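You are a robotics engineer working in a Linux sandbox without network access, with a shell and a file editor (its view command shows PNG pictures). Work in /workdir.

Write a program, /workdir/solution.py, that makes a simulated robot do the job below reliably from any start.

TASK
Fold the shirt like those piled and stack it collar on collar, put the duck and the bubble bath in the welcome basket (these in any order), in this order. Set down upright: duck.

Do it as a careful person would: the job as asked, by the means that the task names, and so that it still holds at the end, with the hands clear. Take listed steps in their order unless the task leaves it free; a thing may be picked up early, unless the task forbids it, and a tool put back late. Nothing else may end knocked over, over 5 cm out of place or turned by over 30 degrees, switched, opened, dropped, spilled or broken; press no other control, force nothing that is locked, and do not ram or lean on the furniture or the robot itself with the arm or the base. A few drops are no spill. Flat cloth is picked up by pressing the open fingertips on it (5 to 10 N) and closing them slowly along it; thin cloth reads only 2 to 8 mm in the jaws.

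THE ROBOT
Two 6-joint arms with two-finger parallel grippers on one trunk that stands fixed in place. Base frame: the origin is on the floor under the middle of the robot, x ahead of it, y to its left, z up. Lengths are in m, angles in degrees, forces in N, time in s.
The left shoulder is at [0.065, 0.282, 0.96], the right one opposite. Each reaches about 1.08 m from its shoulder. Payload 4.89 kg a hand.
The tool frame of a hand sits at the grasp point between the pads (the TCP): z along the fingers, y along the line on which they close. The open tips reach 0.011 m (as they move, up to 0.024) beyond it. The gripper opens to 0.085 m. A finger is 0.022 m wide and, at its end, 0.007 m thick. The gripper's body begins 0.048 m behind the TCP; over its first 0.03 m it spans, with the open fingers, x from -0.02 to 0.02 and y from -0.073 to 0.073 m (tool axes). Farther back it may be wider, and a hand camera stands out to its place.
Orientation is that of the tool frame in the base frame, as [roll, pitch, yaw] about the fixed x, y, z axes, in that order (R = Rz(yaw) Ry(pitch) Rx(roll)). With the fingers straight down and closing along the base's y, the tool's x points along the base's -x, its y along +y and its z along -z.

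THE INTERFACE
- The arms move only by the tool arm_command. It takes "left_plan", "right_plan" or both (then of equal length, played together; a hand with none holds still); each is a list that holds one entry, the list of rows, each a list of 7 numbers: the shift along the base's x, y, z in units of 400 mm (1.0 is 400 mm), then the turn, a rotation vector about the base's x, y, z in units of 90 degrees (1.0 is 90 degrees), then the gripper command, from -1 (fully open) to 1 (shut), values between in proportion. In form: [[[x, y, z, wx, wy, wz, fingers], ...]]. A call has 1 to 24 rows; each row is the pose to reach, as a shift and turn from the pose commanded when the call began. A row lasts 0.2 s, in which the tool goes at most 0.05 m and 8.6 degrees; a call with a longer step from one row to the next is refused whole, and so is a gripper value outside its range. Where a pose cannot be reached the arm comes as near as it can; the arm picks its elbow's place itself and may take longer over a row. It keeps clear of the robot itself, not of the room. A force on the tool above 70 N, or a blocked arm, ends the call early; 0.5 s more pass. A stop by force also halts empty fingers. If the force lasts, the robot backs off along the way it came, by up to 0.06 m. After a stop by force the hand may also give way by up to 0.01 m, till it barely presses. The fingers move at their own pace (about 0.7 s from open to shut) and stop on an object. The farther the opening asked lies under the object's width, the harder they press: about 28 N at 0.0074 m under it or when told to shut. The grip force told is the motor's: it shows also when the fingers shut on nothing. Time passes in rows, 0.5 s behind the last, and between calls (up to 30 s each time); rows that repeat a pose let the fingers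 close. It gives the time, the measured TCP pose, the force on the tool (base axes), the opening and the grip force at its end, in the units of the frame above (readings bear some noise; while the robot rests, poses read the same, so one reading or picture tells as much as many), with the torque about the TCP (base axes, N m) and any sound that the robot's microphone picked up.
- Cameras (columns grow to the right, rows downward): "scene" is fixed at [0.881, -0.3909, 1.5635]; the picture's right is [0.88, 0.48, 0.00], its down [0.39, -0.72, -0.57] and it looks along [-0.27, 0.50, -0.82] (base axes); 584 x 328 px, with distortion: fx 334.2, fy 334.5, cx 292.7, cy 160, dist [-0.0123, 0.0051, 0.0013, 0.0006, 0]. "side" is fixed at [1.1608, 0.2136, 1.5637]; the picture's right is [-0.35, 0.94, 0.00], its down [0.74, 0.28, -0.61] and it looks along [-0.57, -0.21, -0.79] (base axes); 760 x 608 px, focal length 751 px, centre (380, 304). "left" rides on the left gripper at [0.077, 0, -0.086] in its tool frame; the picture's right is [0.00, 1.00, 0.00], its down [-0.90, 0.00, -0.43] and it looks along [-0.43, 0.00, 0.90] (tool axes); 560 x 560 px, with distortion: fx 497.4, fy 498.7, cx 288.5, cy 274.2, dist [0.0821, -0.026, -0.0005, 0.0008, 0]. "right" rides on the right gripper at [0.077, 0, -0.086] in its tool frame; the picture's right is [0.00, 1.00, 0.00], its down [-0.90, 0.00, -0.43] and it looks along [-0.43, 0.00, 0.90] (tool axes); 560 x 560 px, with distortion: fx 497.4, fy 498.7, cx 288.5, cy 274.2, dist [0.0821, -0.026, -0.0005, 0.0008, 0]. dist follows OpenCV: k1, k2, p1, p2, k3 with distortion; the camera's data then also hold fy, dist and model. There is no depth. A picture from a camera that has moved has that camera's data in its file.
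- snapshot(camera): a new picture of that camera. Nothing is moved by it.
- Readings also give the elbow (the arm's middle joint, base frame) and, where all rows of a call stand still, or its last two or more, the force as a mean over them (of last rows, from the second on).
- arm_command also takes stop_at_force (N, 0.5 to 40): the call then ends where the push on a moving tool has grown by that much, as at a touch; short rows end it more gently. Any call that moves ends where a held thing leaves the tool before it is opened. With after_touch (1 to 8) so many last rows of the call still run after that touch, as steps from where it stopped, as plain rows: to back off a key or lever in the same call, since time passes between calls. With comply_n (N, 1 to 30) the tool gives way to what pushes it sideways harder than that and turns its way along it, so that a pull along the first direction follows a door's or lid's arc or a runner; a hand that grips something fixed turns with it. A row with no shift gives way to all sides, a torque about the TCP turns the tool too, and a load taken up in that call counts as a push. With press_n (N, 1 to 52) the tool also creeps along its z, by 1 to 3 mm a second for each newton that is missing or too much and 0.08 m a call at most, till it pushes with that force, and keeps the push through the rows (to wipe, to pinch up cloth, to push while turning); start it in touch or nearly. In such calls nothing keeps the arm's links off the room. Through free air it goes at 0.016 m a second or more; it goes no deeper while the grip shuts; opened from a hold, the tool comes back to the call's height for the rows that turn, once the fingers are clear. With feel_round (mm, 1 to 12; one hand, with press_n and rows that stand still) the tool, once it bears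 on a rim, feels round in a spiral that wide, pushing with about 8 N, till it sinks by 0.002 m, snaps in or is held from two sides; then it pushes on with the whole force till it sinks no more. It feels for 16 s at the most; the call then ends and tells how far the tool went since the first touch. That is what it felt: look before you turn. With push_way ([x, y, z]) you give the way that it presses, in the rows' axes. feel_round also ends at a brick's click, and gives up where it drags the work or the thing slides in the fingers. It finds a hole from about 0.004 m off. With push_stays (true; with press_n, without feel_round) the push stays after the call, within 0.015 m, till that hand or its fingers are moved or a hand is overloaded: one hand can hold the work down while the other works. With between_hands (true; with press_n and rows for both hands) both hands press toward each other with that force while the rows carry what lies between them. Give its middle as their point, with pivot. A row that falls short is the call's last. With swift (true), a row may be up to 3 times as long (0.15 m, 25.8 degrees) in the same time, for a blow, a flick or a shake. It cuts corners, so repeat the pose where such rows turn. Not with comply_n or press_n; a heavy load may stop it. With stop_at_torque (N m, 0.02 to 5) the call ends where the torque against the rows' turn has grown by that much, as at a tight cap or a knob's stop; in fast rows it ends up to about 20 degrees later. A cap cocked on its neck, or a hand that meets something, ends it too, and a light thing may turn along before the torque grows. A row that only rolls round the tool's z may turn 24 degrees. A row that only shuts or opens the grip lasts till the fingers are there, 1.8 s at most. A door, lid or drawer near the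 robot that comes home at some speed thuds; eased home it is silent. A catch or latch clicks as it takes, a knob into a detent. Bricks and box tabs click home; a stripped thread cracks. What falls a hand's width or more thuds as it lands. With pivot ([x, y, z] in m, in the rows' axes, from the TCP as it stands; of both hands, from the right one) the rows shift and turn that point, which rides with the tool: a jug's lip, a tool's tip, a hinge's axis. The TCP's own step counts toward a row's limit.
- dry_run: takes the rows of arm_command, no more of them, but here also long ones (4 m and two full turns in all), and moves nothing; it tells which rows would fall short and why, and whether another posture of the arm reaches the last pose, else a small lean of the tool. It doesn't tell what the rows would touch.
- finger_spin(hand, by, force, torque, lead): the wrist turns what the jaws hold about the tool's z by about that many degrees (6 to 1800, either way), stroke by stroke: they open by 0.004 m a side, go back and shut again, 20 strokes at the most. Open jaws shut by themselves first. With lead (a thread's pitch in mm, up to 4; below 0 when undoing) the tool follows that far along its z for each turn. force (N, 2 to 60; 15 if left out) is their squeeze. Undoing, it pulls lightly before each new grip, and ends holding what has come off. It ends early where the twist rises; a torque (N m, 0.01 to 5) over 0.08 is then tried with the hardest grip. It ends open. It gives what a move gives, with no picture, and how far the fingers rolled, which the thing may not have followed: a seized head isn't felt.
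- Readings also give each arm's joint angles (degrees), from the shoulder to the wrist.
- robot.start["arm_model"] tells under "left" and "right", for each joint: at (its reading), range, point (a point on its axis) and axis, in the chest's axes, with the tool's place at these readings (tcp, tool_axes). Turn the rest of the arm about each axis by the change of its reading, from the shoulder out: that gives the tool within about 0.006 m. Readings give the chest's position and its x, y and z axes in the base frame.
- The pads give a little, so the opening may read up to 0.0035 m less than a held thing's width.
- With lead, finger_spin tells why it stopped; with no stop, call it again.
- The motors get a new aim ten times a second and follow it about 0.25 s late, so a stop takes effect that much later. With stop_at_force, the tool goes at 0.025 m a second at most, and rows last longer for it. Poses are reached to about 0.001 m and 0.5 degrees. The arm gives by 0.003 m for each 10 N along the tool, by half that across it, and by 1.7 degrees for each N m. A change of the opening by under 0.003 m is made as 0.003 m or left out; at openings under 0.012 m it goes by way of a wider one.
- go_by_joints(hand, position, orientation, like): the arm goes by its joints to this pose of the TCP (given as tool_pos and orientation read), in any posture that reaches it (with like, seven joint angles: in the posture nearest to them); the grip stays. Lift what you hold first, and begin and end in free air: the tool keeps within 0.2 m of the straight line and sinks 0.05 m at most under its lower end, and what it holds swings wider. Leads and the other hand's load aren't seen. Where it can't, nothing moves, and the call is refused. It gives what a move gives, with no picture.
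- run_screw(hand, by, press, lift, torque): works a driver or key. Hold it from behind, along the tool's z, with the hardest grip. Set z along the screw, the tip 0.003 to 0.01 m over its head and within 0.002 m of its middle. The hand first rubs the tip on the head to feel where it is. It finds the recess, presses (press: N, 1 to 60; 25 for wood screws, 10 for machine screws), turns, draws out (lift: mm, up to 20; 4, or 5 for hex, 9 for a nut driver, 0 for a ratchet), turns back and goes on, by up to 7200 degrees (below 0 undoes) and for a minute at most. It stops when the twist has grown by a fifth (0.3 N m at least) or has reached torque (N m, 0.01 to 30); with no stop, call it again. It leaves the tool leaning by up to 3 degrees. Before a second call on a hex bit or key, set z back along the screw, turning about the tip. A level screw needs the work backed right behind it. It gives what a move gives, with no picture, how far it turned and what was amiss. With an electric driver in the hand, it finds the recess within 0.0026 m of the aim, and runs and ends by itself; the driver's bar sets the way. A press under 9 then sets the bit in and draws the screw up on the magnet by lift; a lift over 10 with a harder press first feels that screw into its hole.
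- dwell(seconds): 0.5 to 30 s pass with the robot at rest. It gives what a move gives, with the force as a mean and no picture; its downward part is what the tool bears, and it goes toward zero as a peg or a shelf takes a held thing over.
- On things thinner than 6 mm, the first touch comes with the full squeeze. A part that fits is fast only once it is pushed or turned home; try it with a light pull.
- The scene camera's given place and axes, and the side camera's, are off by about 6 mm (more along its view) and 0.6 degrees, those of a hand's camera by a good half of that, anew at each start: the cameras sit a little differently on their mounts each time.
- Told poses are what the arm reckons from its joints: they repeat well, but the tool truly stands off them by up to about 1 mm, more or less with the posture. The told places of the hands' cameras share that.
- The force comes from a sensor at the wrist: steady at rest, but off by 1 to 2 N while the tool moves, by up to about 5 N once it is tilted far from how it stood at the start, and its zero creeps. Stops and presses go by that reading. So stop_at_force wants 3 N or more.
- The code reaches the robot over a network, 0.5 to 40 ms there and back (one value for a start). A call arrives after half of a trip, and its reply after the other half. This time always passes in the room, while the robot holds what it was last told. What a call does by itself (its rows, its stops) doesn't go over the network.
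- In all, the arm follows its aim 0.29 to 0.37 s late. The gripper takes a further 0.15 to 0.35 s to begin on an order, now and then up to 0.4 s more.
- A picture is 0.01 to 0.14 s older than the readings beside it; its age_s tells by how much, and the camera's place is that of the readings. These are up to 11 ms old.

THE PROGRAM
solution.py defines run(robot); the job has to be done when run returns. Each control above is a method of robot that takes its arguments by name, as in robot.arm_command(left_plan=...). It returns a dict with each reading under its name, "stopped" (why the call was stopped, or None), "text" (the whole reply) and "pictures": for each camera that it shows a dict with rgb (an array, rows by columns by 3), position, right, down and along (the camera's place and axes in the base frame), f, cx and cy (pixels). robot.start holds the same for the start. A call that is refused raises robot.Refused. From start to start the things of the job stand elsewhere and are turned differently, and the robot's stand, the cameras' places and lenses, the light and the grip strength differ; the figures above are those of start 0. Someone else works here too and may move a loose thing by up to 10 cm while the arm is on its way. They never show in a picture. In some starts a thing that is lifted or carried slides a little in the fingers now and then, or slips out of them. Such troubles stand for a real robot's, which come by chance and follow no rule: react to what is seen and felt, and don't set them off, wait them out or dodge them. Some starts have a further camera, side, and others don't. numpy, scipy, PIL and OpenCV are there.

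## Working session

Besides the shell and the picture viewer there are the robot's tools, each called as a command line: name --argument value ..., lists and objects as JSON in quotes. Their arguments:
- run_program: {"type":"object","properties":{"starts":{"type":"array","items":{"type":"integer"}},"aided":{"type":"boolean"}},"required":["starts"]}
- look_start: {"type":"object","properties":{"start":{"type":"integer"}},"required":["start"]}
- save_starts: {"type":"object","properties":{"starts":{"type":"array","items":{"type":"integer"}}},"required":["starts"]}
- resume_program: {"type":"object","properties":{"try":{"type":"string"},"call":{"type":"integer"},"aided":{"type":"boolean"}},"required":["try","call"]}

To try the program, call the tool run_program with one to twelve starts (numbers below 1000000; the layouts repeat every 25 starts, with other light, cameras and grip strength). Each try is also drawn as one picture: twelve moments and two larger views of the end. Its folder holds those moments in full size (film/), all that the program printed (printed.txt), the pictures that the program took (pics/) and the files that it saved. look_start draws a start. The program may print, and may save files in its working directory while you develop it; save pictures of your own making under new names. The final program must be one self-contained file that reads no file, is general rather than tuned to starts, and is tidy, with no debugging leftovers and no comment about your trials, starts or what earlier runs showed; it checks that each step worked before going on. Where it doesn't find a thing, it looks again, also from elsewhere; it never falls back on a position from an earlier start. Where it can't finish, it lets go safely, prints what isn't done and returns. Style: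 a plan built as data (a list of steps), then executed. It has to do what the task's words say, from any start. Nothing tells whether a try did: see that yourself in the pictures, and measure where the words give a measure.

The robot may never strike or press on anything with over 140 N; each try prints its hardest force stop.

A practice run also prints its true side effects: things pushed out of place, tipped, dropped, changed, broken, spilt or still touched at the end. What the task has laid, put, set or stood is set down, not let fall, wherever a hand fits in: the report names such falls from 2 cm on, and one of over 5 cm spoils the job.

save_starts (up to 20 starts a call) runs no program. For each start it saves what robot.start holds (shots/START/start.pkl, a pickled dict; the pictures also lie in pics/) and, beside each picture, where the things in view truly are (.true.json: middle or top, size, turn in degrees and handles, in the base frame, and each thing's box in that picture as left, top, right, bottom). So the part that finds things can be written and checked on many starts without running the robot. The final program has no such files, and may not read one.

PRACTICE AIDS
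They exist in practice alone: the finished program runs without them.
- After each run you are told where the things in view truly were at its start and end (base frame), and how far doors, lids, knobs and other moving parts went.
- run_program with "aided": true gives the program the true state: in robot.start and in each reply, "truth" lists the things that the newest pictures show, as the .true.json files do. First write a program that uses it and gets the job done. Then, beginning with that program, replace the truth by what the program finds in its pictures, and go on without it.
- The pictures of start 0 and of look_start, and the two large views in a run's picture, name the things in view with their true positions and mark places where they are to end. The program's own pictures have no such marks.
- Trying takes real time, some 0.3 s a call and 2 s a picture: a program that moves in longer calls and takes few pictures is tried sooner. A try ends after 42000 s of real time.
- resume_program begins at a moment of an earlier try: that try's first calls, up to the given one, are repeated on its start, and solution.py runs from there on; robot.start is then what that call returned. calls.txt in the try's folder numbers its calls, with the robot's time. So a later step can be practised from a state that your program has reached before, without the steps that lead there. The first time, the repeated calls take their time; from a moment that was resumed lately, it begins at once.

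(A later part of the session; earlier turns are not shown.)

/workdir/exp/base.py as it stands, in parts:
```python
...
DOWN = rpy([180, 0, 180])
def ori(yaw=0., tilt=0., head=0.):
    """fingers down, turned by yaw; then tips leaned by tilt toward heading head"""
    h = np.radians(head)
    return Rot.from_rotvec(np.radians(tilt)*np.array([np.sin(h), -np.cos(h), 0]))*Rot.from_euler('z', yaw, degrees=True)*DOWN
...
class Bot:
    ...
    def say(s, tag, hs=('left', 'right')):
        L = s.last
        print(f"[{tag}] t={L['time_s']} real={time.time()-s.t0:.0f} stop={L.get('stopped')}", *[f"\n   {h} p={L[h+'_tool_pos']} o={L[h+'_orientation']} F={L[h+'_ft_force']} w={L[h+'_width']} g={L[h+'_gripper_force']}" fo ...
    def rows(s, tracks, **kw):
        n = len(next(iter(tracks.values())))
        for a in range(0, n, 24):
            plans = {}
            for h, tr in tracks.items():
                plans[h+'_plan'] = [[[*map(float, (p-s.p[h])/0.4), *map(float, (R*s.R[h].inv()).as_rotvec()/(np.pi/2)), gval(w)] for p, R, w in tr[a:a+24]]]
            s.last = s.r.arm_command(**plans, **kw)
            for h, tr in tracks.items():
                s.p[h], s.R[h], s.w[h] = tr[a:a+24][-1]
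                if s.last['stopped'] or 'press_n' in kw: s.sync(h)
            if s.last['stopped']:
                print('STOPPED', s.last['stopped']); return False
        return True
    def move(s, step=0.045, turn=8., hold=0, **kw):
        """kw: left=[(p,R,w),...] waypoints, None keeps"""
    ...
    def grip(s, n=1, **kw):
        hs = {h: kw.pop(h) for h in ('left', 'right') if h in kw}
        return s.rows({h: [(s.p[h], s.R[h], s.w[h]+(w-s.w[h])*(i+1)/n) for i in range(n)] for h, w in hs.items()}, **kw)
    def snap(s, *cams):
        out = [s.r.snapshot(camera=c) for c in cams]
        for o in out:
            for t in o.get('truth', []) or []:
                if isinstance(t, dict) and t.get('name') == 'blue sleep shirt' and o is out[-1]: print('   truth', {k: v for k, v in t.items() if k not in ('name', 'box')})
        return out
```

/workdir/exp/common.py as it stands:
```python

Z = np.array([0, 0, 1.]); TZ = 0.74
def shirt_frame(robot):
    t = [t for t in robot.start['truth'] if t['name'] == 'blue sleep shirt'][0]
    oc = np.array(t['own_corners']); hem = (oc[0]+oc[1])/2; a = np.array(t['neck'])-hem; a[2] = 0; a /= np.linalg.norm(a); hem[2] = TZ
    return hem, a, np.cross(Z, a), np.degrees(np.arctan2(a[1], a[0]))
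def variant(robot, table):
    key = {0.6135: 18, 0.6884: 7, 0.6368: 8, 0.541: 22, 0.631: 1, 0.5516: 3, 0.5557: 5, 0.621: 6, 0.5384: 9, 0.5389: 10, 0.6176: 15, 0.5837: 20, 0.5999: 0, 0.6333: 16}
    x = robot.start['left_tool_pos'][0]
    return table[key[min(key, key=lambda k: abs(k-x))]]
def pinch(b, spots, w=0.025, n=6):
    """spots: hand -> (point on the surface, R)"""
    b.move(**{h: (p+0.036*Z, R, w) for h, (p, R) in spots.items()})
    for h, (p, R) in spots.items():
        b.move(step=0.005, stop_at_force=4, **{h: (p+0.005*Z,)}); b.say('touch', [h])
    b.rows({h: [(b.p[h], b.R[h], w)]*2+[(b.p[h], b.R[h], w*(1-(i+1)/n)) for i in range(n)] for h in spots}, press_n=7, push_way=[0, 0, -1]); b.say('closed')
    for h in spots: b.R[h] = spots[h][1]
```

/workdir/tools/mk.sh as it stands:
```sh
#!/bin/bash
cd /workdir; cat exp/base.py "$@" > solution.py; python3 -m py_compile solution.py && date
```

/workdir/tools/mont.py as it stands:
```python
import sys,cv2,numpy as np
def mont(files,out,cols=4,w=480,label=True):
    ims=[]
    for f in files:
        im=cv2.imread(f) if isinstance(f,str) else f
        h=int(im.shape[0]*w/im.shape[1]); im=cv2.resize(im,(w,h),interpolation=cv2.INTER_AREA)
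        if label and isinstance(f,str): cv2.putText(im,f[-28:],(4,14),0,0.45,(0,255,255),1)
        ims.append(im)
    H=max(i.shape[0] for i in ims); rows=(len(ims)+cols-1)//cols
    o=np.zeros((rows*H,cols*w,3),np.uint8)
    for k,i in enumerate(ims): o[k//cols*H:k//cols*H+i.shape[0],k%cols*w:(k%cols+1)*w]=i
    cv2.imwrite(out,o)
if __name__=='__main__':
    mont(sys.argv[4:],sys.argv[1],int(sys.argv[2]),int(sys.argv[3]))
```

run_program --starts '[18,8,22]' --aided true

```text
start 18: the program ran to its end; ended at 33 s after 27 calls; force stops 0; side effects: none; picture: runs/005_start18/film.png
truly, at the start (base frame, m): blue sleep shirt middle [0.845, -0.185, 0.742], its own corners (two of the hem, then the upper outer ends) [[0.635, -0.041, 0.742], [0.645, -0.342, 0.743], [0.954, -0.411, 0.743], [0.938, 0.049, 0.743]], the middle of its top edge [1.025, -0.179, 0.742], 100% lying open; duck middle [0.683, 0.263, 0.767], turned 123.0 degrees; welcome basket top [0.85, 0.215, 0.747], turned 0.0 degrees; bubble bath middle [0.689, 0.096, 0.786], turned -93.0 degrees; welcome basket middle [0.85, 0.215, 0.775], turned 0.0 degrees; folded blue sleep shirt middle [0.77, -0.511, 0.77], turned -90.0 degrees; folded blue sleep shirt middle [0.776, -0.517, 0.75], turned -92.0 degrees
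truly, at the end (base frame, m): blue sleep shirt middle [0.827, -0.148, 0.748], its own corners (two of the hem, then the upper outer ends) [[0.624, -0.14, 0.742], [0.626, -0.157, 0.742], [0.924, -0.102, 0.741], [0.925, -0.19, 0.745]], the middle of its top edge [1.004, -0.153, 0.742], 47% lying open; duck middle [0.683, 0.263, 0.767], turned 123.0 degrees; welcome basket top [0.85, 0.215, 0.747], turned 0.0 degrees; bubble bath middle [0.689, 0.096, 0.786], turned -93.0 degrees; welcome basket middle [0.85, 0.215, 0.775], turned 0.0 degrees
0.2512, 0.9213] o=[-159.0, 18.5, -171.1] F=[0.5, 0.1, 1.8] w=0.0028 g=7.3 
   right p=[0.9769, -0.2419, 0.9196] o=[179.6, 30.0, -178.4] F=[-1.6, 0.5, -0.6] w=0.0032 g=24.0
   truth {'centre': [0.827, -0.226, 0.806], 'corners': [[0.937, -0.103, 0.751], [0.623, -0.165, 0.742], [0.625, -0.269, 0.87], [1.02, -0.239, 0.867]], 'top_z': 0.903, 'own_corners': [[0.621, -0.252, 0.85], [0.624, -0.177, 0.742], [0.923, -0.121, 0.741], [0.925, -0.217, 0.77]], 'lies_open': 0.39, 'neck': [1.006, -0.239, 0.817]}
[back] t=25.3 real=239 stop=None 
   left p=[0.6449, -0.1808, 0.8466] o=[-158.8, 18.6, -171.0] F=[0.1, -1.4, 1.5] w=0.0028 g=7.7 
   right p=[0.9749, -0.1711, 0.8454] o=[179.9, 30.3, -178.2] F=[-1.9, 0.6, -0.4] w=0.0032 g=23.8
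   truth {'centre': [0.826, -0.192, 0.766], 'corners': [[0.937, -0.103, 0.751], [0.623, -0.165, 0.743], [0.635, -0.281, 0.742], [1.022, -0.238, 0.747]], 'top_z': 0.829, 'own_corners': [[0.62, -0.184, 0.776], [0.624, -0.177, 0.742], [0.923, -0.121, 0.741], [0.922, -0.213, 0.745]], 'lies_open': 0.39, 'neck': [1.006, -0.198, 0.752]}
[down] t=27.0 real=273 stop=None 
   left p=[0.6415, -0.0863, 0.7689] o=[-158.6, 18.7, -171.0] F=[-0.1, -1.9, 5.4] w=0.0032 g=7.5 
   right p=[0.9719, -0.076, 0.7692] o=[180.0, 30.6, -178.2] F=[-1.4, -1.3, 6.8] w=0.0032 g=24.0
   truth {'centre': [0.827, -0.147, 0.748], 'corners': [[0.998, -0.074, 0.743], [0.619, -0.094, 0.751], [0.634, -0.238, 0.742], [1.026, -0.198, 0.745]], 'top_z': 0.766, 'own_corners': [[0.621, -0.137, 0.743], [0.626, -0.157, 0.742], [0.925, -0.103, 0.741], [0.926, -0.188, 0.745]], 'lies_open': 0.46, 'neck': [1.006, -0.151, 0.742]}
   truth {'centre': [0.827, -0.148, 0.748], 'corners': [[0.988, -0.072, 0.753], [0.623, -0.091, 0.752], [0.634, -0.238, 0.742], [1.025, -0.199, 0.745]], 'top_z': 0.769, 'own_corners': [[0.624, -0.14, 0.742], [0.626, -0.157, 0.742], [0.924, -0.102, 0.741], [0.925, -0.19, 0.745]], 'lies_open': 0.47, 'neck': [1.004, -0.153, 0.742]}
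[end] t=33.4 real=346 stop=None 
   left p=[0.55, 0.2003, 0.9957] o=[-179.6, 0.0, 179.9] F=[-0.4, 0.8, 0.0] w=0.0853 g=0.1 
   right p=[0.6605, -0.1633, 1.144] o=[-180.0, 0.2, 179.9] F=[0.2, -0.6, -0.5] w=0.0853 g=0.0
   truth {'centre': [0.827, -0.148, 0.748], 'corners': [[0.988, -0.072, 0.753], [0.623, -0.091, 0.752], [0.634, -0.238, 0.742], [1.025, -0.199, 0.745]], 'top_z': 0.769, 'own_corners': [[0.624, -0.14, 0.742], [0.626, -0.157, 0.742], [0.924, -0.102, 0.741], [0.925, -0.19, 0.745]], 'lies_open': 0.47, 'neck': [1.004, -0.153, 0.742]}

start 8: the program ran to its end; ended at 40 s after 27 calls; force stops 0; side effects: none; picture: runs/005_start8/film.png
truly, at the start (base frame, m): blue sleep shirt middle [0.845, -0.235, 0.742], its own corners (two of the hem, then the upper outer ends) [[0.635, -0.091, 0.742], [0.645, -0.392, 0.743], [0.954, -0.461, 0.743], [0.938, -0.001, 0.743]], the middle of its top edge [1.025, -0.229, 0.742], 100% lying open; duck middle [0.674, 0.176, 0.767], turned 6.0 degrees; welcome basket top [0.85, 0.165, 0.747], turned 0.0 degrees; bubble bath middle [0.704, 0.006, 0.786], turned 127.0 degrees; welcome basket middle [0.85, 0.165, 0.775], turned 0.0 degrees
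truly, at the end (base frame, m): blue sleep shirt middle [0.825, -0.195, 0.748], its own corners (two of the hem, then the upper outer ends) [[0.62, -0.172, 0.742], [0.624, -0.198, 0.741], [0.919, -0.145, 0.741], [0.924, -0.248, 0.747]], the middle of its top edge [1.003, -0.203, 0.742], 46% lying open; duck middle [0.674, 0.176, 0.767], turned 6.0 degrees; welcome basket top [0.85, 0.165, 0.747], turned 0.0 degrees; bubble bath middle [0.704, 0.006, 0.786], turned 127.0 degrees; welcome basket middle [0.85, 0.165, 0.775], turned 0.0 degrees
-0.331, 0.9064] o=[-159.0, 18.6, -171.0] F=[0.9, 0.5, 0.8] w=0.002 g=42.0 
   right p=[0.978, -0.3202, 0.9066] o=[-179.9, 30.1, -178.1] F=[-1.7, 0.3, 0.1] w=0.0024 g=41.8
   truth {'centre': [0.826, -0.293, 0.798], 'corners': [[0.927, -0.151, 0.747], [0.622, -0.219, 0.744], [0.626, -0.346, 0.87], [1.021, -0.315, 0.855]], 'top_z': 0.891, 'own_corners': [[0.621, -0.328, 0.842], [0.623, -0.231, 0.742], [0.92, -0.171, 0.741], [0.924, -0.282, 0.762]], 'lies_open': 0.47, 'neck': [1.006, -0.306, 0.806]}
[back] t=30.9 real=287 stop=None 
   left p=[0.6447, -0.2314, 0.8467] o=[-159.0, 18.6, -171.0] F=[0.7, -0.1, -0.1] w=0.002 g=41.5 
   right p=[0.9744, -0.2212, 0.8462] o=[-179.9, 30.1, -178.1] F=[-1.0, 0.2, 0.3] w=0.0024 g=41.6
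   truth {'centre': [0.825, -0.246, 0.766], 'corners': [[0.936, -0.158, 0.75], [0.622, -0.221, 0.748], [0.632, -0.329, 0.751], [1.021, -0.294, 0.747]], 'top_z': 0.832, 'own_corners': [[0.618, -0.231, 0.781], [0.622, -0.231, 0.742], [0.92, -0.171, 0.741], [0.919, -0.286, 0.745]], 'lies_open': 0.38, 'neck': [1.005, -0.255, 0.756]}
[down] t=32.6 real=322 stop=None 
   left p=[0.6415, -0.1364, 0.7692] o=[-158.5, 18.8, -170.9] F=[0.5, -1.9, 6.5] w=0.0024 g=42.2 
   right p=[0.9713, -0.126, 0.7687] o=[-179.8, 30.2, -178.1] F=[-1.5, -1.0, 4.7] w=0.0024 g=42.2
   truth {'centre': [0.825, -0.193, 0.748], 'corners': [[0.996, -0.123, 0.747], [0.62, -0.134, 0.741], [0.631, -0.286, 0.75], [1.024, -0.245, 0.747]], 'top_z': 0.767, 'own_corners': [[0.617, -0.168, 0.742], [0.624, -0.198, 0.741], [0.92, -0.146, 0.741], [0.924, -0.246, 0.748]], 'lies_open': 0.46, 'neck': [1.005, -0.2, 0.742]}
   truth {'centre': [0.825, -0.195, 0.748], 'corners': [[0.987, -0.12, 0.745], [0.622, -0.133, 0.753], [0.631, -0.287, 0.748], [1.024, -0.246, 0.748]], 'top_z': 0.769, 'own_corners': [[0.62, -0.172, 0.742], [0.624, -0.198, 0.741], [0.919, -0.145, 0.741], [0.924, -0.248, 0.747]], 'lies_open': 0.46, 'neck': [1.003, -0.203, 0.742]}
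[end] t=39.8 real=385 stop=None 
   left p=[0.5498, 0.2002, 0.9965] o=[-180.0, 0.0, 179.9] F=[-0.5, -0.6, 0.3] w=0.0853 g=0.0 
   right p=[0.6598, -0.2121, 1.1453] o=[-179.8, 0.2, 179.8] F=[0.3, 0.2, -0.1] w=0.0848 g=0.1
   truth {'centre': [0.825, -0.195, 0.748], 'corners': [[0.987, -0.12, 0.745], [0.622, -0.133, 0.753], [0.631, -0.287, 0.748], [1.024, -0.246, 0.748]], 'top_z': 0.769, 'own_corners': [[0.62, -0.172, 0.742], [0.624, -0.198, 0.741], [0.919, -0.145, 0.741], [0.924, -0.248, 0.747]], 'lies_open': 0.46, 'neck': [1.003, -0.203, 0.742]}

start 22: the program ran to its end; ended at 31 s after 27 calls; force stops 0; side effects: none; picture: runs/005_start22/film.png
truly, at the start (base frame, m): blue sleep shirt middle [0.845, -0.285, 0.742], its own corners (two of the hem, then the upper outer ends) [[0.635, -0.141, 0.742], [0.645, -0.442, 0.743], [0.954, -0.511, 0.743], [0.938, -0.051, 0.743]], the middle of its top edge [1.025, -0.279, 0.742], 100% lying open; duck middle [0.657, 0.184, 0.767], turned -145.0 degrees; welcome basket top [0.85, 0.115, 0.747], turned 0.0 degrees; bubble bath middle [0.799, -0.059, 0.786], turned 124.0 degrees; welcome basket middle [0.85, 0.115, 0.775], turned 0.0 degrees
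truly, at the end (base frame, m): blue sleep shirt middle [0.826, -0.25, 0.747], its own corners (two of the hem, then the upper outer ends) [[0.622, -0.236, 0.742], [0.626, -0.275, 0.741], [0.92, -0.199, 0.741], [0.924, -0.286, 0.745]], the middle of its top edge [1.004, -0.252, 0.742], 50% lying open; duck middle [0.657, 0.184, 0.767], turned -145.0 degrees; welcome basket top [0.85, 0.115, 0.747], turned 0.0 degrees; bubble bath middle [0.799, -0.059, 0.786], turned 124.0 degrees; welcome basket middle [0.85, 0.115, 0.775], turned 0.0 degrees
t p=[0.6464, -0.365, 0.9357] o=[-158.8, 18.5, -171.0] F=[0.9, 0.1, 0.1] w=0.0041 g=7.0 
   right p=[0.9769, -0.3556, 0.9364] o=[179.8, 30.3, -178.1] F=[-1.0, 0.0, 1.8] w=0.0036 g=9.0
   truth {'centre': [0.827, -0.339, 0.82], 'corners': [[0.93, -0.213, 0.75], [0.621, -0.291, 0.751], [0.625, -0.384, 0.889], [1.017, -0.364, 0.882]], 'top_z': 0.922, 'own_corners': [[0.622, -0.366, 0.866], [0.621, -0.297, 0.742], [0.92, -0.221, 0.741], [0.927, -0.329, 0.788]], 'lies_open': 0.37, 'neck': [1.006, -0.35, 0.833]}
[back] t=22.3 real=216 stop=None 
   left p=[0.6441, -0.2802, 0.8462] o=[-158.6, 18.6, -170.9] F=[1.2, 0.0, 0.2] w=0.0041 g=7.5 
   right p=[0.9738, -0.2704, 0.8465] o=[179.9, 30.3, -178.1] F=[-0.3, -0.5, 1.5] w=0.0036 g=9.0
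   truth {'centre': [0.826, -0.298, 0.766], 'corners': [[0.93, -0.213, 0.75], [0.619, -0.28, 0.788], [0.63, -0.388, 0.742], [1.022, -0.346, 0.747]], 'top_z': 0.832, 'own_corners': [[0.619, -0.283, 0.777], [0.622, -0.297, 0.742], [0.92, -0.221, 0.741], [0.922, -0.313, 0.745]], 'lies_open': 0.39, 'neck': [1.005, -0.298, 0.751]}
[down] t=24.0 real=245 stop=None 
   left p=[0.641, -0.186, 0.7676] o=[-158.3, 18.7, -170.9] F=[1.2, -2.1, 4.2] w=0.0044 g=8.0 
   right p=[0.9713, -0.1756, 0.7695] o=[-180.0, 30.4, -178.1] F=[-1.3, -2.2, 7.3] w=0.0041 g=9.9
   truth {'centre': [0.827, -0.249, 0.747], 'corners': [[0.996, -0.175, 0.741], [0.619, -0.19, 0.744], [0.632, -0.344, 0.753], [1.011, -0.313, 0.745]], 'top_z': 0.762, 'own_corners': [[0.621, -0.236, 0.742], [0.626, -0.276, 0.741], [0.921, -0.199, 0.741], [0.926, -0.285, 0.745]], 'lies_open': 0.5, 'neck': [1.006, -0.248, 0.742]}
   truth {'centre': [0.826, -0.25, 0.747], 'corners': [[0.983, -0.166, 0.746], [0.621, -0.187, 0.755], [0.631, -0.344, 0.753], [1.009, -0.315, 0.744]], 'top_z': 0.763, 'own_corners': [[0.622, -0.236, 0.742], [0.626, -0.275, 0.741], [0.92, -0.199, 0.741], [0.924, -0.286, 0.745]], 'lies_open': 0.5, 'neck': [1.004, -0.252, 0.742]}
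[end] t=30.9 real=324 stop=None 
   left p=[0.5494, 0.2011, 0.9956] o=[-179.8, -0.1, 180.0] F=[0.1, 0.0, -0.1] w=0.0852 g=0.1 
   right p=[0.6598, -0.2629, 1.1463] o=[-179.9, 0.4, 179.9] F=[0.2, 0.1, 0.0] w=0.0852 g=0.1
   truth {'centre': [0.826, -0.25, 0.747], 'corners': [[0.983, -0.166, 0.746], [0.621, -0.187, 0.755], [0.631, -0.344, 0.753], [1.009, -0.315, 0.744]], 'top_z': 0.763, 'own_corners': [[0.622, -0.236, 0.742], [0.626, -0.275, 0.741], [0.92, -0.199, 0.741], [0.924, -0.286, 0.745]], 'lies_open': 0.5, 'neck': [1.004, -0.252, 0.742]}
```

```bash
cd /workdir; ls runs/005_start18/pics | grep png | tr '\n' ' '; grep -A2 -E "^\[(touch|closed|lift)" runs/005_start18/printed.txt runs/005_start22/printed.txt | grep -v truth | cut -c1-170; python3 tools/mont.py v/a.png 4 500 $(ls runs/005_start18/pics/*side.png | tail -8) $(for s in 18 8 22; do ls runs/005_start$s/pics/*right.png | tail -1; done) $(ls runs/005_start8/pics/*side.png | tail -1)
```

```text
000_left.png 000_right.png 000_scene.png 000_side.png 008_side.png 010_side.png 012_side.png 013_scene.png 015_side.png 016_scene.png 018_side.png 019_scene.png 021_side.png 022_scene.png 025_side.png 028_right.png 029_side.png 030_scene.png runs/005_start18/printed.txt:[touch] t=6.8 real=11 stop=stopped in row 4 (left hand): the force on the tool changed by as much as was asked; the commanded pose now lies o
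runs/005_start18/printed.txt-   left p=[0.6622, -0.1008, 0.7693] o=[-180.0, 20.0, -178.2] F=[0.5, -0.4, 2.8] w=0.0252 g=0.3
runs/005_start18/printed.txt-STOPPED stopped in row 5 (right hand): the force on the tool changed by as much as was asked; the commanded pose now lies on the row's line, 
runs/005_start18/printed.txt:[touch] t=8.2 real=22 stop=stopped in row 5 (right hand): the force on the tool changed by as much as was asked; the commanded pose now lies 
runs/005_start18/printed.txt-   right p=[0.9916, -0.0886, 0.7687] o=[179.9, 30.2, -178.2] F=[-0.9, 0.0, 1.3] w=0.0252 g=0.6
runs/005_start18/printed.txt:[closed] t=16.4 real=109 stop=None 
runs/005_start18/printed.txt-   left p=[0.662, -0.1011, 0.7691] o=[-179.8, 20.0, -178.1] F=[-0.1, 0.1, 6.8] w=0.0032 g=7.4 
runs/005_start18/printed.txt-   right p=[0.9914, -0.0886, 0.7686] o=[179.5, 30.4, -178.4] F=[-0.5, 0.6, 7.1] w=0.0032 g=23.9
--
runs/005_start18/printed.txt:[lift] t=18.3 real=137 stop=None 
runs/005_start18/printed.txt-   left p=[0.6423, -0.0907, 0.9166] o=[-169.6, 19.6, -174.7] F=[1.5, -1.1, 0.6] w=0.0028 g=7.4 
runs/005_start18/printed.txt-   right p=[0.9717, -0.0811, 0.9144] o=[179.6, 29.9, -178.4] F=[-1.1, 0.6, -0.9] w=0.0032 g=23.9
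--
runs/005_start18/printed.txt:[lift] t=21.0 real=179 stop=None 
runs/005_start18/printed.txt-   left p=[0.642, -0.0908, 1.0712] o=[-158.9, 18.5, -171.0] F=[0.0, -1.5, 0.2] w=0.0028 g=7.2 
runs/005_start18/printed.txt-   right p=[0.9724, -0.0817, 1.0702] o=[179.6, 30.0, -178.4] F=[-1.7, 0.6, -0.7] w=0.0032 g=24.2
--
runs/005_start22/printed.txt:[touch] t=5.4 real=11 stop=stopped in row 5 (left hand): the force on the tool changed by as much as was asked; the commanded pose now lies o
runs/005_start22/printed.txt-   left p=[0.6625, -0.2012, 0.768] o=[-179.7, 19.9, -178.1] F=[0.4, -0.6, 1.2] w=0.0304 g=0.3
runs/005_start22/printed.txt-STOPPED stopped in row 4 (right hand): the force on the tool changed by as much as was asked; the commanded pose now lies on the row's line, 
runs/005_start22/printed.txt:[touch] t=6.8 real=22 stop=stopped in row 4 (right hand): the force on the tool changed by as much as was asked; the commanded pose now lies 
runs/005_start22/printed.txt-   right p=[0.9922, -0.1898, 0.7682] o=[-179.8, 30.2, -178.0] F=[0.0, -0.7, 2.9] w=0.0296 g=0.0
runs/005_start22/printed.txt:[closed] t=14.4 real=101 stop=None 
runs/005_start22/printed.txt-   left p=[0.6627, -0.2024, 0.7682] o=[-179.5, 20.0, -178.0] F=[1.3, -1.0, 6.2] w=0.0044 g=7.7 
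runs/005_start22/printed.txt-   right p=[0.9923, -0.1897, 0.7681] o=[179.9, 30.5, -178.2] F=[-1.7, -0.7, 7.5] w=0.0036 g=8.8
--
runs/005_start22/printed.txt:[lift] t=16.3 real=121 stop=None 
runs/005_start22/printed.txt-   left p=[0.6415, -0.1901, 0.9154] o=[-169.4, 19.3, -174.6] F=[0.8, 0.0, -0.3] w=0.0044 g=7.8 
runs/005_start22/printed.txt-   right p=[0.9712, -0.1808, 0.9161] o=[179.9, 30.2, -178.1] F=[-0.3, -0.2, 1.6] w=0.0036 g=9.1
--
runs/005_start22/printed.txt:[lift] t=18.2 real=154 stop=None 
runs/005_start22/printed.txt-   left p=[0.6415, -0.1904, 1.0704] o=[-158.7, 18.5, -171.0] F=[1.1, 0.3, -0.4] w=0.0041 g=7.2 
runs/005_start22/printed.txt-   right p=[0.9711, -0.1806, 1.0712] o=[179.9, 30.2, -178.1] F=[-0.6, -0.7, 1.0] w=0.0036 g=8.7
```

View /workdir/v/a.png

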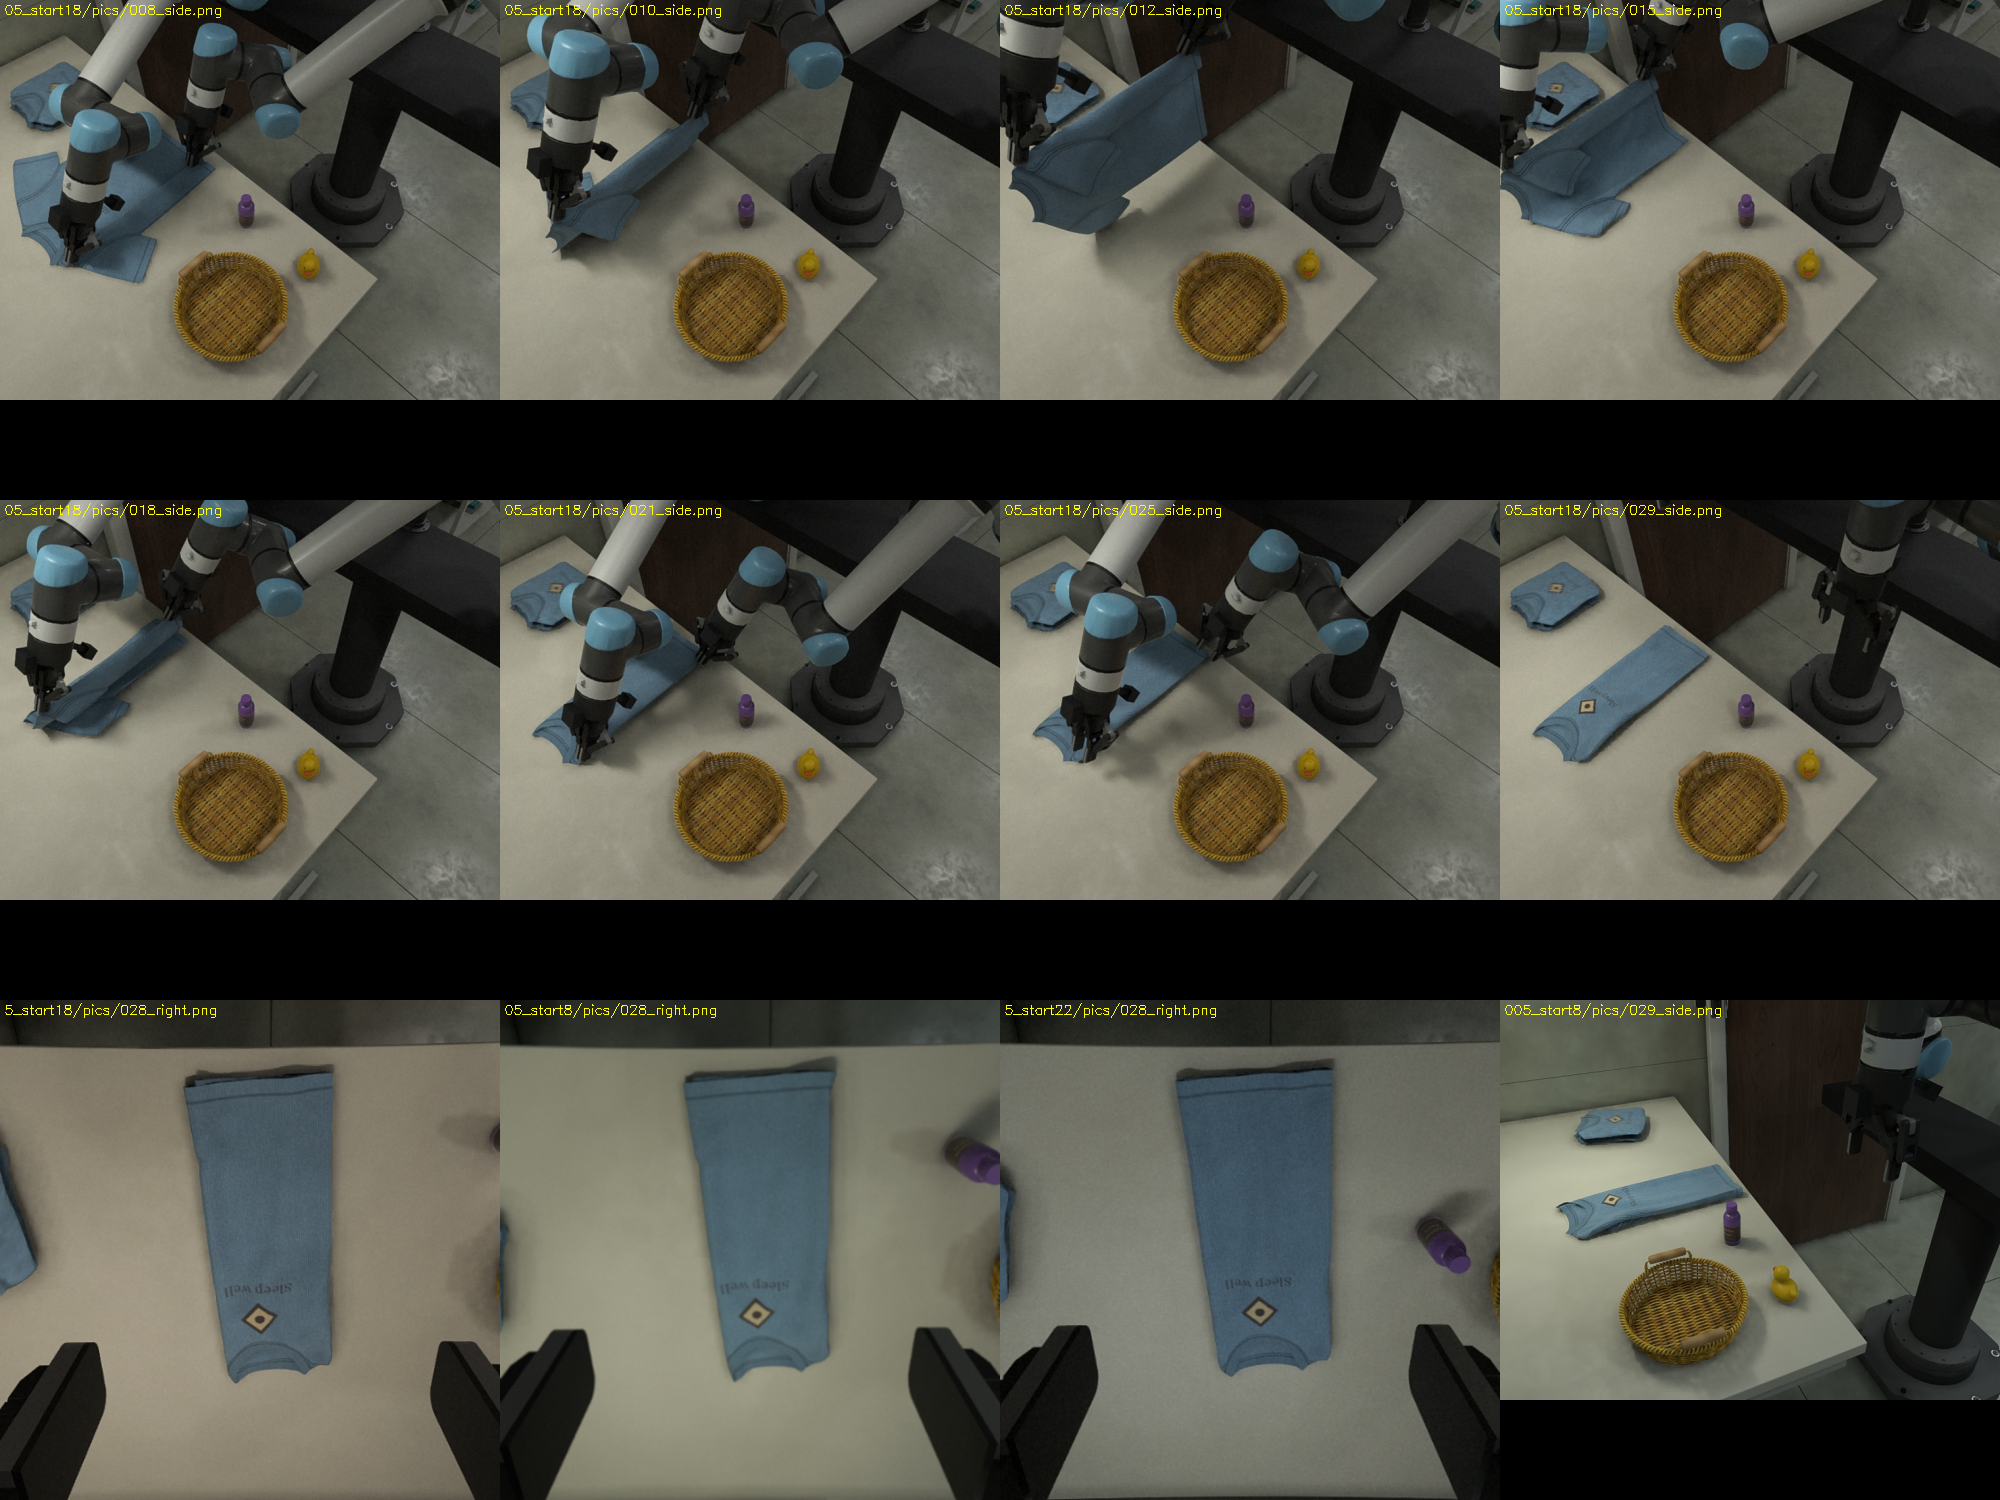

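```bash
cd /workdir; ls -l --time-style=full-iso runs/005_start*/printed.txt runs/005_start*/solution.py runs/005_start*/film.png; sed -i "s/if isinstance(t, dict) and t.get('name') == 'blue sleep shirt' and o is out\[-1\]: print.*/if t.get('name') == 'blue sleep shirt' and o is out[-1]: s.shirt = t; print('   T c', t['centre'], 'own', t['own_corners'], 'neck', t['neck'], 'top', t['top_z'])/" exp/base.py
python3 - <<'E'
import re
s=open('/workdir/exp/base.py').read()
s=s.replace("""stop={L.get('stopped')}", *[f"\\n   {h} p={L[h+'_tool_pos']} o={L[h+'_orientation']} F={L[h+'_ft_force']} w={L[h+'_width']} g={L[h+'_gripper_force']}" for h in hs]""",""" ", *[f"{h[0]} p={L[h+'_tool_pos']} F={L[h+'_ft_force']} w={L[h+'_width']} g={L[h+'_gripper_force']}" for h in hs]""")
s=s.replace("print('STOPPED', s.last['stopped']); return False","print('STOPPED', s.last['stopped'][:90]); return False")
open('/workdir/exp/base.py','w').write(s)
E
cat > exp/e3.py <<'E'

def run(robot):
    b = Bot(robot)
    V = variant(robot, {18: dict(e=0.02, hr=0.215, w=0.025, w2=0.03), 8: dict(e=0.03, hr=0.21, w=0.025, w2=0.05), 22: dict(e=0.015, hr=0.225, w=0.03, w2=0.08)})
    hem, a, l, yaw = shirt_frame(robot)
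    PL, PR = hem+0.025*a+0.092*l, hem+0.355*a+0.092*l
    RL, RR = ori(yaw, 20, yaw), ori(yaw, 30, yaw)
    b.move(left=(PL+0.2*Z, RL, V['w']), right=(PR+0.15*Z, RR, V['w']))
    pinch(b, {'left': (PL, RL), 'right': (PR, RR)}, V['w'], n=3)
    c = hem+0.03*l-0.01*a
    def at(s, h, lean=0):
        return dict(left=(c+0.025*a+s*l+h*Z, Rot.from_rotvec(-np.radians(lean)*a)*RL), right=(c+0.355*a+s*l+h*Z, RR))
    def path(*pts): return {h: [at(*p)[h] for p in pts] for h in ('left', 'right')}
    b.move(step=0.03, **path((0.07, 0.18, 10), (0.05, 0.335, 20)))
    b.move(step=0.025, **path((-0.09-V['e'], V['hr'], 20), (-0.02, 0.125, 20), (0.085, 0.033, 20))); b.say('down')
    b.grip(left=0.03, right=0.03)
    b.move(step=0.02, **at(0.11, 0.08, 20))
    b.move(left=([0.55, 0.2, 1.0], DOWN, 0.085), right=([0.66, c[1], 1.15], ori(0, 0), 0.085)); b.say('end')
    o = b.snap('side', 'right')
    pile = max([t for t in o[-1]['truth']+robot.start['truth'] if t['name'].startswith('folded')], key=lambda t: t['centre'][2]); print(pile)
    neck = np.array(b.shirt['neck']); neck[2] = TZ
    M = neck-0.187*a+0.01*Z
    R2 = ori(yaw+90, 25, yaw-90)
    b.move(right=(M+0.1*Z, R2, V['w2']))
    pinch(b, {'right': (M, R2)}, V['w2'], n=4); b.snap('side', 'scene')
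    b.move(step=0.02, right=(M+0.1*Z,)); b.snap('side', 'scene')
    b.move(step=0.025, right=(M+0.27*Z,), hold=3); b.say('up'); b.snap('side', 'scene', 'right')
E
tools/mk.sh exp/common.py exp/e3.py
```

```text
-rw-r--r-- 1 agent agent 1048256 1970-01-01 00:00:00.000000000 +0000 runs/005_start18/film.png
-rw-r--r-- 1 agent agent    5346 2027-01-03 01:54:23.964085921 +0000 runs/005_start18/printed.txt
-rw-r--r-- 1 agent agent    6190 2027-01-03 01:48:36.218866776 +0000 runs/005_start18/solution.py
-rw-r--r-- 1 agent agent 1049854 1970-01-01 00:00:00.000000000 +0000 runs/005_start22/film.png
-rw-r--r-- 1 agent agent    5343 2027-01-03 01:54:01.712085108 +0000 runs/005_start22/printed.txt
-rw-r--r-- 1 agent agent    6190 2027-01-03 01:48:35.515122878 +0000 runs/005_start22/solution.py
-rw-r--r-- 1 agent agent 1045428 1970-01-01 00:00:00.000000000 +0000 runs/005_start8/film.png
-rw-r--r-- 1 agent agent    5351 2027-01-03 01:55:03.636087371 +0000 runs/005_start8/printed.txt
-rw-r--r-- 1 agent agent    6190 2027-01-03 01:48:36.082640514 +0000 runs/005_start8/solution.py
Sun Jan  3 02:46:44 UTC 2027
```

run_program --starts '[18,8,22]' --aided true

```text
start 18: the program ran to its end; ended at 37 s after 25 calls; force stops 0; side effects: sleep shirt is still touched; picture: runs/006_start18/film.png
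truly, at the start (base frame, m): blue sleep shirt middle [0.845, -0.185, 0.742], its own corners (two of the hem, then the upper outer ends) [[0.635, -0.041, 0.742], [0.645, -0.342, 0.743], [0.954, -0.411, 0.743], [0.938, 0.049, 0.743]], the middle of its top edge [1.025, -0.179, 0.742], 100% lying open; duck middle [0.683, 0.263, 0.767], turned 123.0 degrees; welcome basket top [0.85, 0.215, 0.747], turned 0.0 degrees; bubble bath middle [0.689, 0.096, 0.786], turned -93.0 degrees; welcome basket middle [0.85, 0.215, 0.775], turned 0.0 degrees; folded blue sleep shirt middle [0.77, -0.511, 0.77], turned -90.0 degrees; folded blue sleep shirt middle [0.776, -0.517, 0.75], turned -92.0 degrees
truly, at the end (base frame, m): blue sleep shirt middle [0.827, -0.159, 0.884], its own corners (two of the hem, then the upper outer ends) [[0.788, -0.115, 0.775], [0.746, -0.216, 0.796], [0.829, -0.127, 0.814], [0.813, -0.084, 0.771]], the middle of its top edge [0.878, -0.202, 0.829], 17% lying open; duck middle [0.683, 0.263, 0.767], turned 123.0 degrees; welcome basket top [0.85, 0.215, 0.747], turned 0.0 degrees; bubble bath middle [0.689, 0.096, 0.786], turned -93.0 degrees; welcome basket middle [0.85, 0.215, 0.775], turned 0.0 degrees; folded blue sleep shirt middle [0.77, -0.511, 0.77], turned -90.0 degrees
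STOPPED stopped in row 4 (left hand): the force on the tool changed by as much as was asked; the c
[touch] t=6.8 real=18   l p=[0.6624, -0.0988, 0.7692] F=[0.4, -1.0, 2.2] w=0.0252 g=0.2
STOPPED stopped in row 4 (right hand): the force on the tool changed by as much as was asked; the 
[touch] t=8.2 real=33   r p=[0.9912, -0.0871, 0.7685] F=[-0.8, 0.5, 1.0] w=0.0252 g=0.0
[closed] t=10.6 real=63   l p=[0.6625, -0.0993, 0.769] F=[-0.2, -0.5, 7.7] w=0.0032 g=23.8 r p=[0.9916, -0.0871, 0.7684] F=[-1.3, 0.1, 6.6] w=0.0024 g=22.7
[down] t=18.4 real=243   l p=[0.651, -0.0754, 0.7703] F=[0.5, -1.4, 3.5] w=0.0032 g=23.7 r p=[0.9809, -0.0647, 0.7704] F=[-0.8, -0.8, 2.7] w=0.0024 g=22.5
[end] t=24.7 real=264   l p=[0.5497, 0.2004, 0.9964] F=[0.3, 0.0, 0.3] w=0.0853 g=0.0 r p=[0.6598, -0.1627, 1.1455] F=[-0.2, 0.1, 0.3] w=0.0853 g=0.0
   T c [0.835, -0.15, 0.747] own [[0.633, -0.124, 0.742], [0.632, -0.203, 0.741], [0.926, -0.123, 0.741], [0.934, -0.176, 0.746]] neck [1.014, -0.15, 0.742] top 0.765
{'name': 'folded blue sleep shirt', 'centre': [0.77, -0.511, 0.77], 'size': [0.18, 0.199, 0.02], 'yaw': -90.0, 'tilt': 0, 'foot_top_z': [0.76, 0.781]}
STOPPED stopped in row 5 (right hand): the force on the tool changed by as much as was asked; the 
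[touch] t=30.4 real=279   r p=[0.8273, -0.1573, 0.7685] F=[0.1, -0.5, 3.1] w=0.0304 g=0.2
[closed] t=32.9 real=302   l p=[0.5498, 0.2006, 0.9969] F=[-0.2, -0.1, -0.7] w=0.0853 g=0.0 r p=[0.8276, -0.1572, 0.7688] F=[-0.1, -0.9, 7.1] w=0.0036 g=23.3
   T c [0.834, -0.151, 0.747] own [[0.644, -0.123, 0.742], [0.646, -0.2, 0.741], [0.917, -0.124, 0.741], [0.925, -0.179, 0.746]] neck [1.003, -0.155, 0.742] top 0.764
   T c [0.833, -0.154, 0.761] own [[0.652, -0.121, 0.742], [0.663, -0.199, 0.742], [0.913, -0.128, 0.741], [0.907, -0.185, 0.746]] neck [0.98, -0.179, 0.742] top 0.835
[up] t=37.2 real=342   l p=[0.55, 0.2006, 0.9968] F=[-0.2, -0.3, -0.7] w=0.0853 g=0.0 r p=[0.8262, -0.1562, 1.0173] F=[0.0, 0.0, 0.1] w=0.0036 g=22.5
   T c [0.827, -0.159, 0.884] own [[0.789, -0.115, 0.775], [0.746, -0.216, 0.796], [0.829, -0.128, 0.814], [0.813, -0.084, 0.771]] neck [0.878, -0.202, 0.829] top 1.005

start 8: the program crashed; ended at 26 s after 12 calls; force stops 0; side effects: none; picture: runs/006_start8/film.png
truly, at the start (base frame, m): blue sleep shirt middle [0.845, -0.235, 0.742], its own corners (two of the hem, then the upper outer ends) [[0.635, -0.091, 0.742], [0.645, -0.392, 0.743], [0.954, -0.461, 0.743], [0.938, -0.001, 0.743]], the middle of its top edge [1.025, -0.229, 0.742], 100% lying open; duck middle [0.674, 0.176, 0.767], turned 6.0 degrees; welcome basket top [0.85, 0.165, 0.747], turned 0.0 degrees; bubble bath middle [0.704, 0.006, 0.786], turned 127.0 degrees; welcome basket middle [0.85, 0.165, 0.775], turned 0.0 degrees
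truly, at the end (base frame, m): blue sleep shirt middle [0.837, -0.202, 0.747], its own corners (two of the hem, then the upper outer ends) [[0.635, -0.181, 0.742], [0.638, -0.244, 0.742], [0.923, -0.178, 0.741], [0.936, -0.221, 0.745]], the middle of its top edge [1.013, -0.196, 0.742], 57% lying open; duck middle [0.674, 0.176, 0.767], turned 6.0 degrees; welcome basket top [0.85, 0.165, 0.747], turned 0.0 degrees; bubble bath middle [0.704, 0.006, 0.786], turned 127.0 degrees; welcome basket middle [0.85, 0.165, 0.775], turned 0.0 degrees
STOPPED stopped in row 4 (left hand): the force on the tool changed by as much as was asked; the c
[touch] t=6.9 real=18   l p=[0.6622, -0.1489, 0.7678] F=[-0.5, -0.1, 1.9] w=0.0256 g=0.0
STOPPED stopped in row 5 (right hand): the force on the tool changed by as much as was asked; the 
[touch] t=8.4 real=36   r p=[0.9919, -0.1369, 0.7676] F=[-0.5, 0.2, 1.7] w=0.0248 g=0.0
[closed] t=12.0 real=86   l p=[0.6623, -0.1492, 0.7678] F=[0.4, -0.7, 6.7] w=0.0024 g=28.9 r p=[0.992, -0.1367, 0.7674] F=[-2.1, -0.7, 6.1] w=0.0024 g=41.7
[down] t=20.8 real=179   l p=[0.6508, -0.1259, 0.77] F=[0.3, -0.8, 2.2] w=0.0024 g=28.7 r p=[0.9806, -0.1168, 0.769] F=[-1.3, -0.7, 3.5] w=0.0024 g=41.9
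[end] t=26.3 real=206   l p=[0.5493, 0.2002, 0.9961] F=[-0.4, -0.3, 0.0] w=0.0853 g=0.1 r p=[0.6597, -0.2131, 1.1449] F=[0.8, 0.5, -0.5] w=0.0853 g=0.1
   T c [0.837, -0.202, 0.747] own [[0.635, -0.181, 0.742], [0.638, -0.244, 0.742], [0.923, -0.178, 0.741], [0.936, -0.221, 0.745]] neck [1.013, -0.196, 0.742] top 0.763
Traceback (most recent call last):
  File "solution.py", line 103, in run
    pile = max([t for t in o[-1]['truth']+robot.start['truth'] if t['name'].startswith('folded')], key=lambda t: t['centre'][2]); print(pile)
ValueError: max() iterable argument is empty

start 22: the program crashed; ended at 27 s after 12 calls; force stops 0; side effects: none; picture: runs/006_start22/film.png
truly, at the start (base frame, m): blue sleep shirt middle [0.845, -0.285, 0.742], its own corners (two of the hem, then the upper outer ends) [[0.635, -0.141, 0.742], [0.645, -0.442, 0.743], [0.954, -0.511, 0.743], [0.938, -0.051, 0.743]], the middle of its top edge [1.025, -0.279, 0.742], 100% lying open; duck middle [0.657, 0.184, 0.767], turned -145.0 degrees; welcome basket top [0.85, 0.115, 0.747], turned 0.0 degrees; bubble bath middle [0.799, -0.059, 0.786], turned 124.0 degrees; welcome basket middle [0.85, 0.115, 0.775], turned 0.0 degrees
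truly, at the end (base frame, m): blue sleep shirt middle [0.836, -0.251, 0.747], its own corners (two of the hem, then the upper outer ends) [[0.634, -0.227, 0.742], [0.635, -0.303, 0.741], [0.926, -0.227, 0.741], [0.936, -0.262, 0.745]], the middle of its top edge [1.012, -0.245, 0.742], 57% lying open; duck middle [0.657, 0.184, 0.767], turned -145.0 degrees; welcome basket top [0.85, 0.115, 0.747], turned 0.0 degrees; bubble bath middle [0.799, -0.059, 0.786], turned 124.0 degrees; welcome basket middle [0.85, 0.115, 0.775], turned 0.0 degrees
STOPPED stopped in row 4 (left hand): the force on the tool changed by as much as was asked; the c
[touch] t=5.3 real=17   l p=[0.6623, -0.199, 0.7676] F=[0.4, 0.1, 1.6] w=0.0304 g=0.6
STOPPED stopped in row 4 (right hand): the force on the tool changed by as much as was asked; the 
[touch] t=6.7 real=31   r p=[0.9918, -0.1882, 0.7682] F=[0.1, -0.5, 2.6] w=0.0296 g=0.2
[closed] t=14.1 real=144   l p=[0.6629, -0.1991, 0.7673] F=[-0.2, 1.5, 7.0] w=0.0032 g=28.5 r p=[0.992, -0.1882, 0.7684] F=[-0.9, -0.6, 6.8] w=0.0032 g=11.1
[down] t=21.8 real=226   l p=[0.6509, -0.176, 0.7699] F=[1.1, -0.6, 2.7] w=0.0032 g=28.3 r p=[0.9808, -0.1652, 0.7701] F=[-0.3, -1.0, 3.3] w=0.0032 g=10.8
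[end] t=27.4 real=248   l p=[0.549, 0.2002, 0.9954] F=[0.5, 0.2, -0.2] w=0.0852 g=0.1 r p=[0.6594, -0.2613, 1.1458] F=[0.2, 0.0, 0.2] w=0.0852 g=0.0
   T c [0.836, -0.251, 0.747] own [[0.634, -0.227, 0.742], [0.635, -0.303, 0.741], [0.926, -0.227, 0.741], [0.936, -0.262, 0.745]] neck [1.012, -0.245, 0.742] top 0.763
Traceback (most recent call last):
  File "solution.py", line 103, in run
    pile = max([t for t in o[-1]['truth']+robot.start['truth'] if t['name'].startswith('folded')], key=lambda t: t['centre'][2]); print(pile)
ValueError: max() iterable argument is empty
```

```bash
cd /workdir; python3 tools/mont.py v/a.png 4 500 $(ls runs/006_start18/pics/*side.png | tail -4) $(ls runs/006_start18/pics/*scene.png | tail -3) $(ls runs/006_start18/pics/*right.png | tail -2) $(for s in 8 22; do ls runs/006_start$s/pics/*right.png | tail -1; done)
```

```text
(no output)
```

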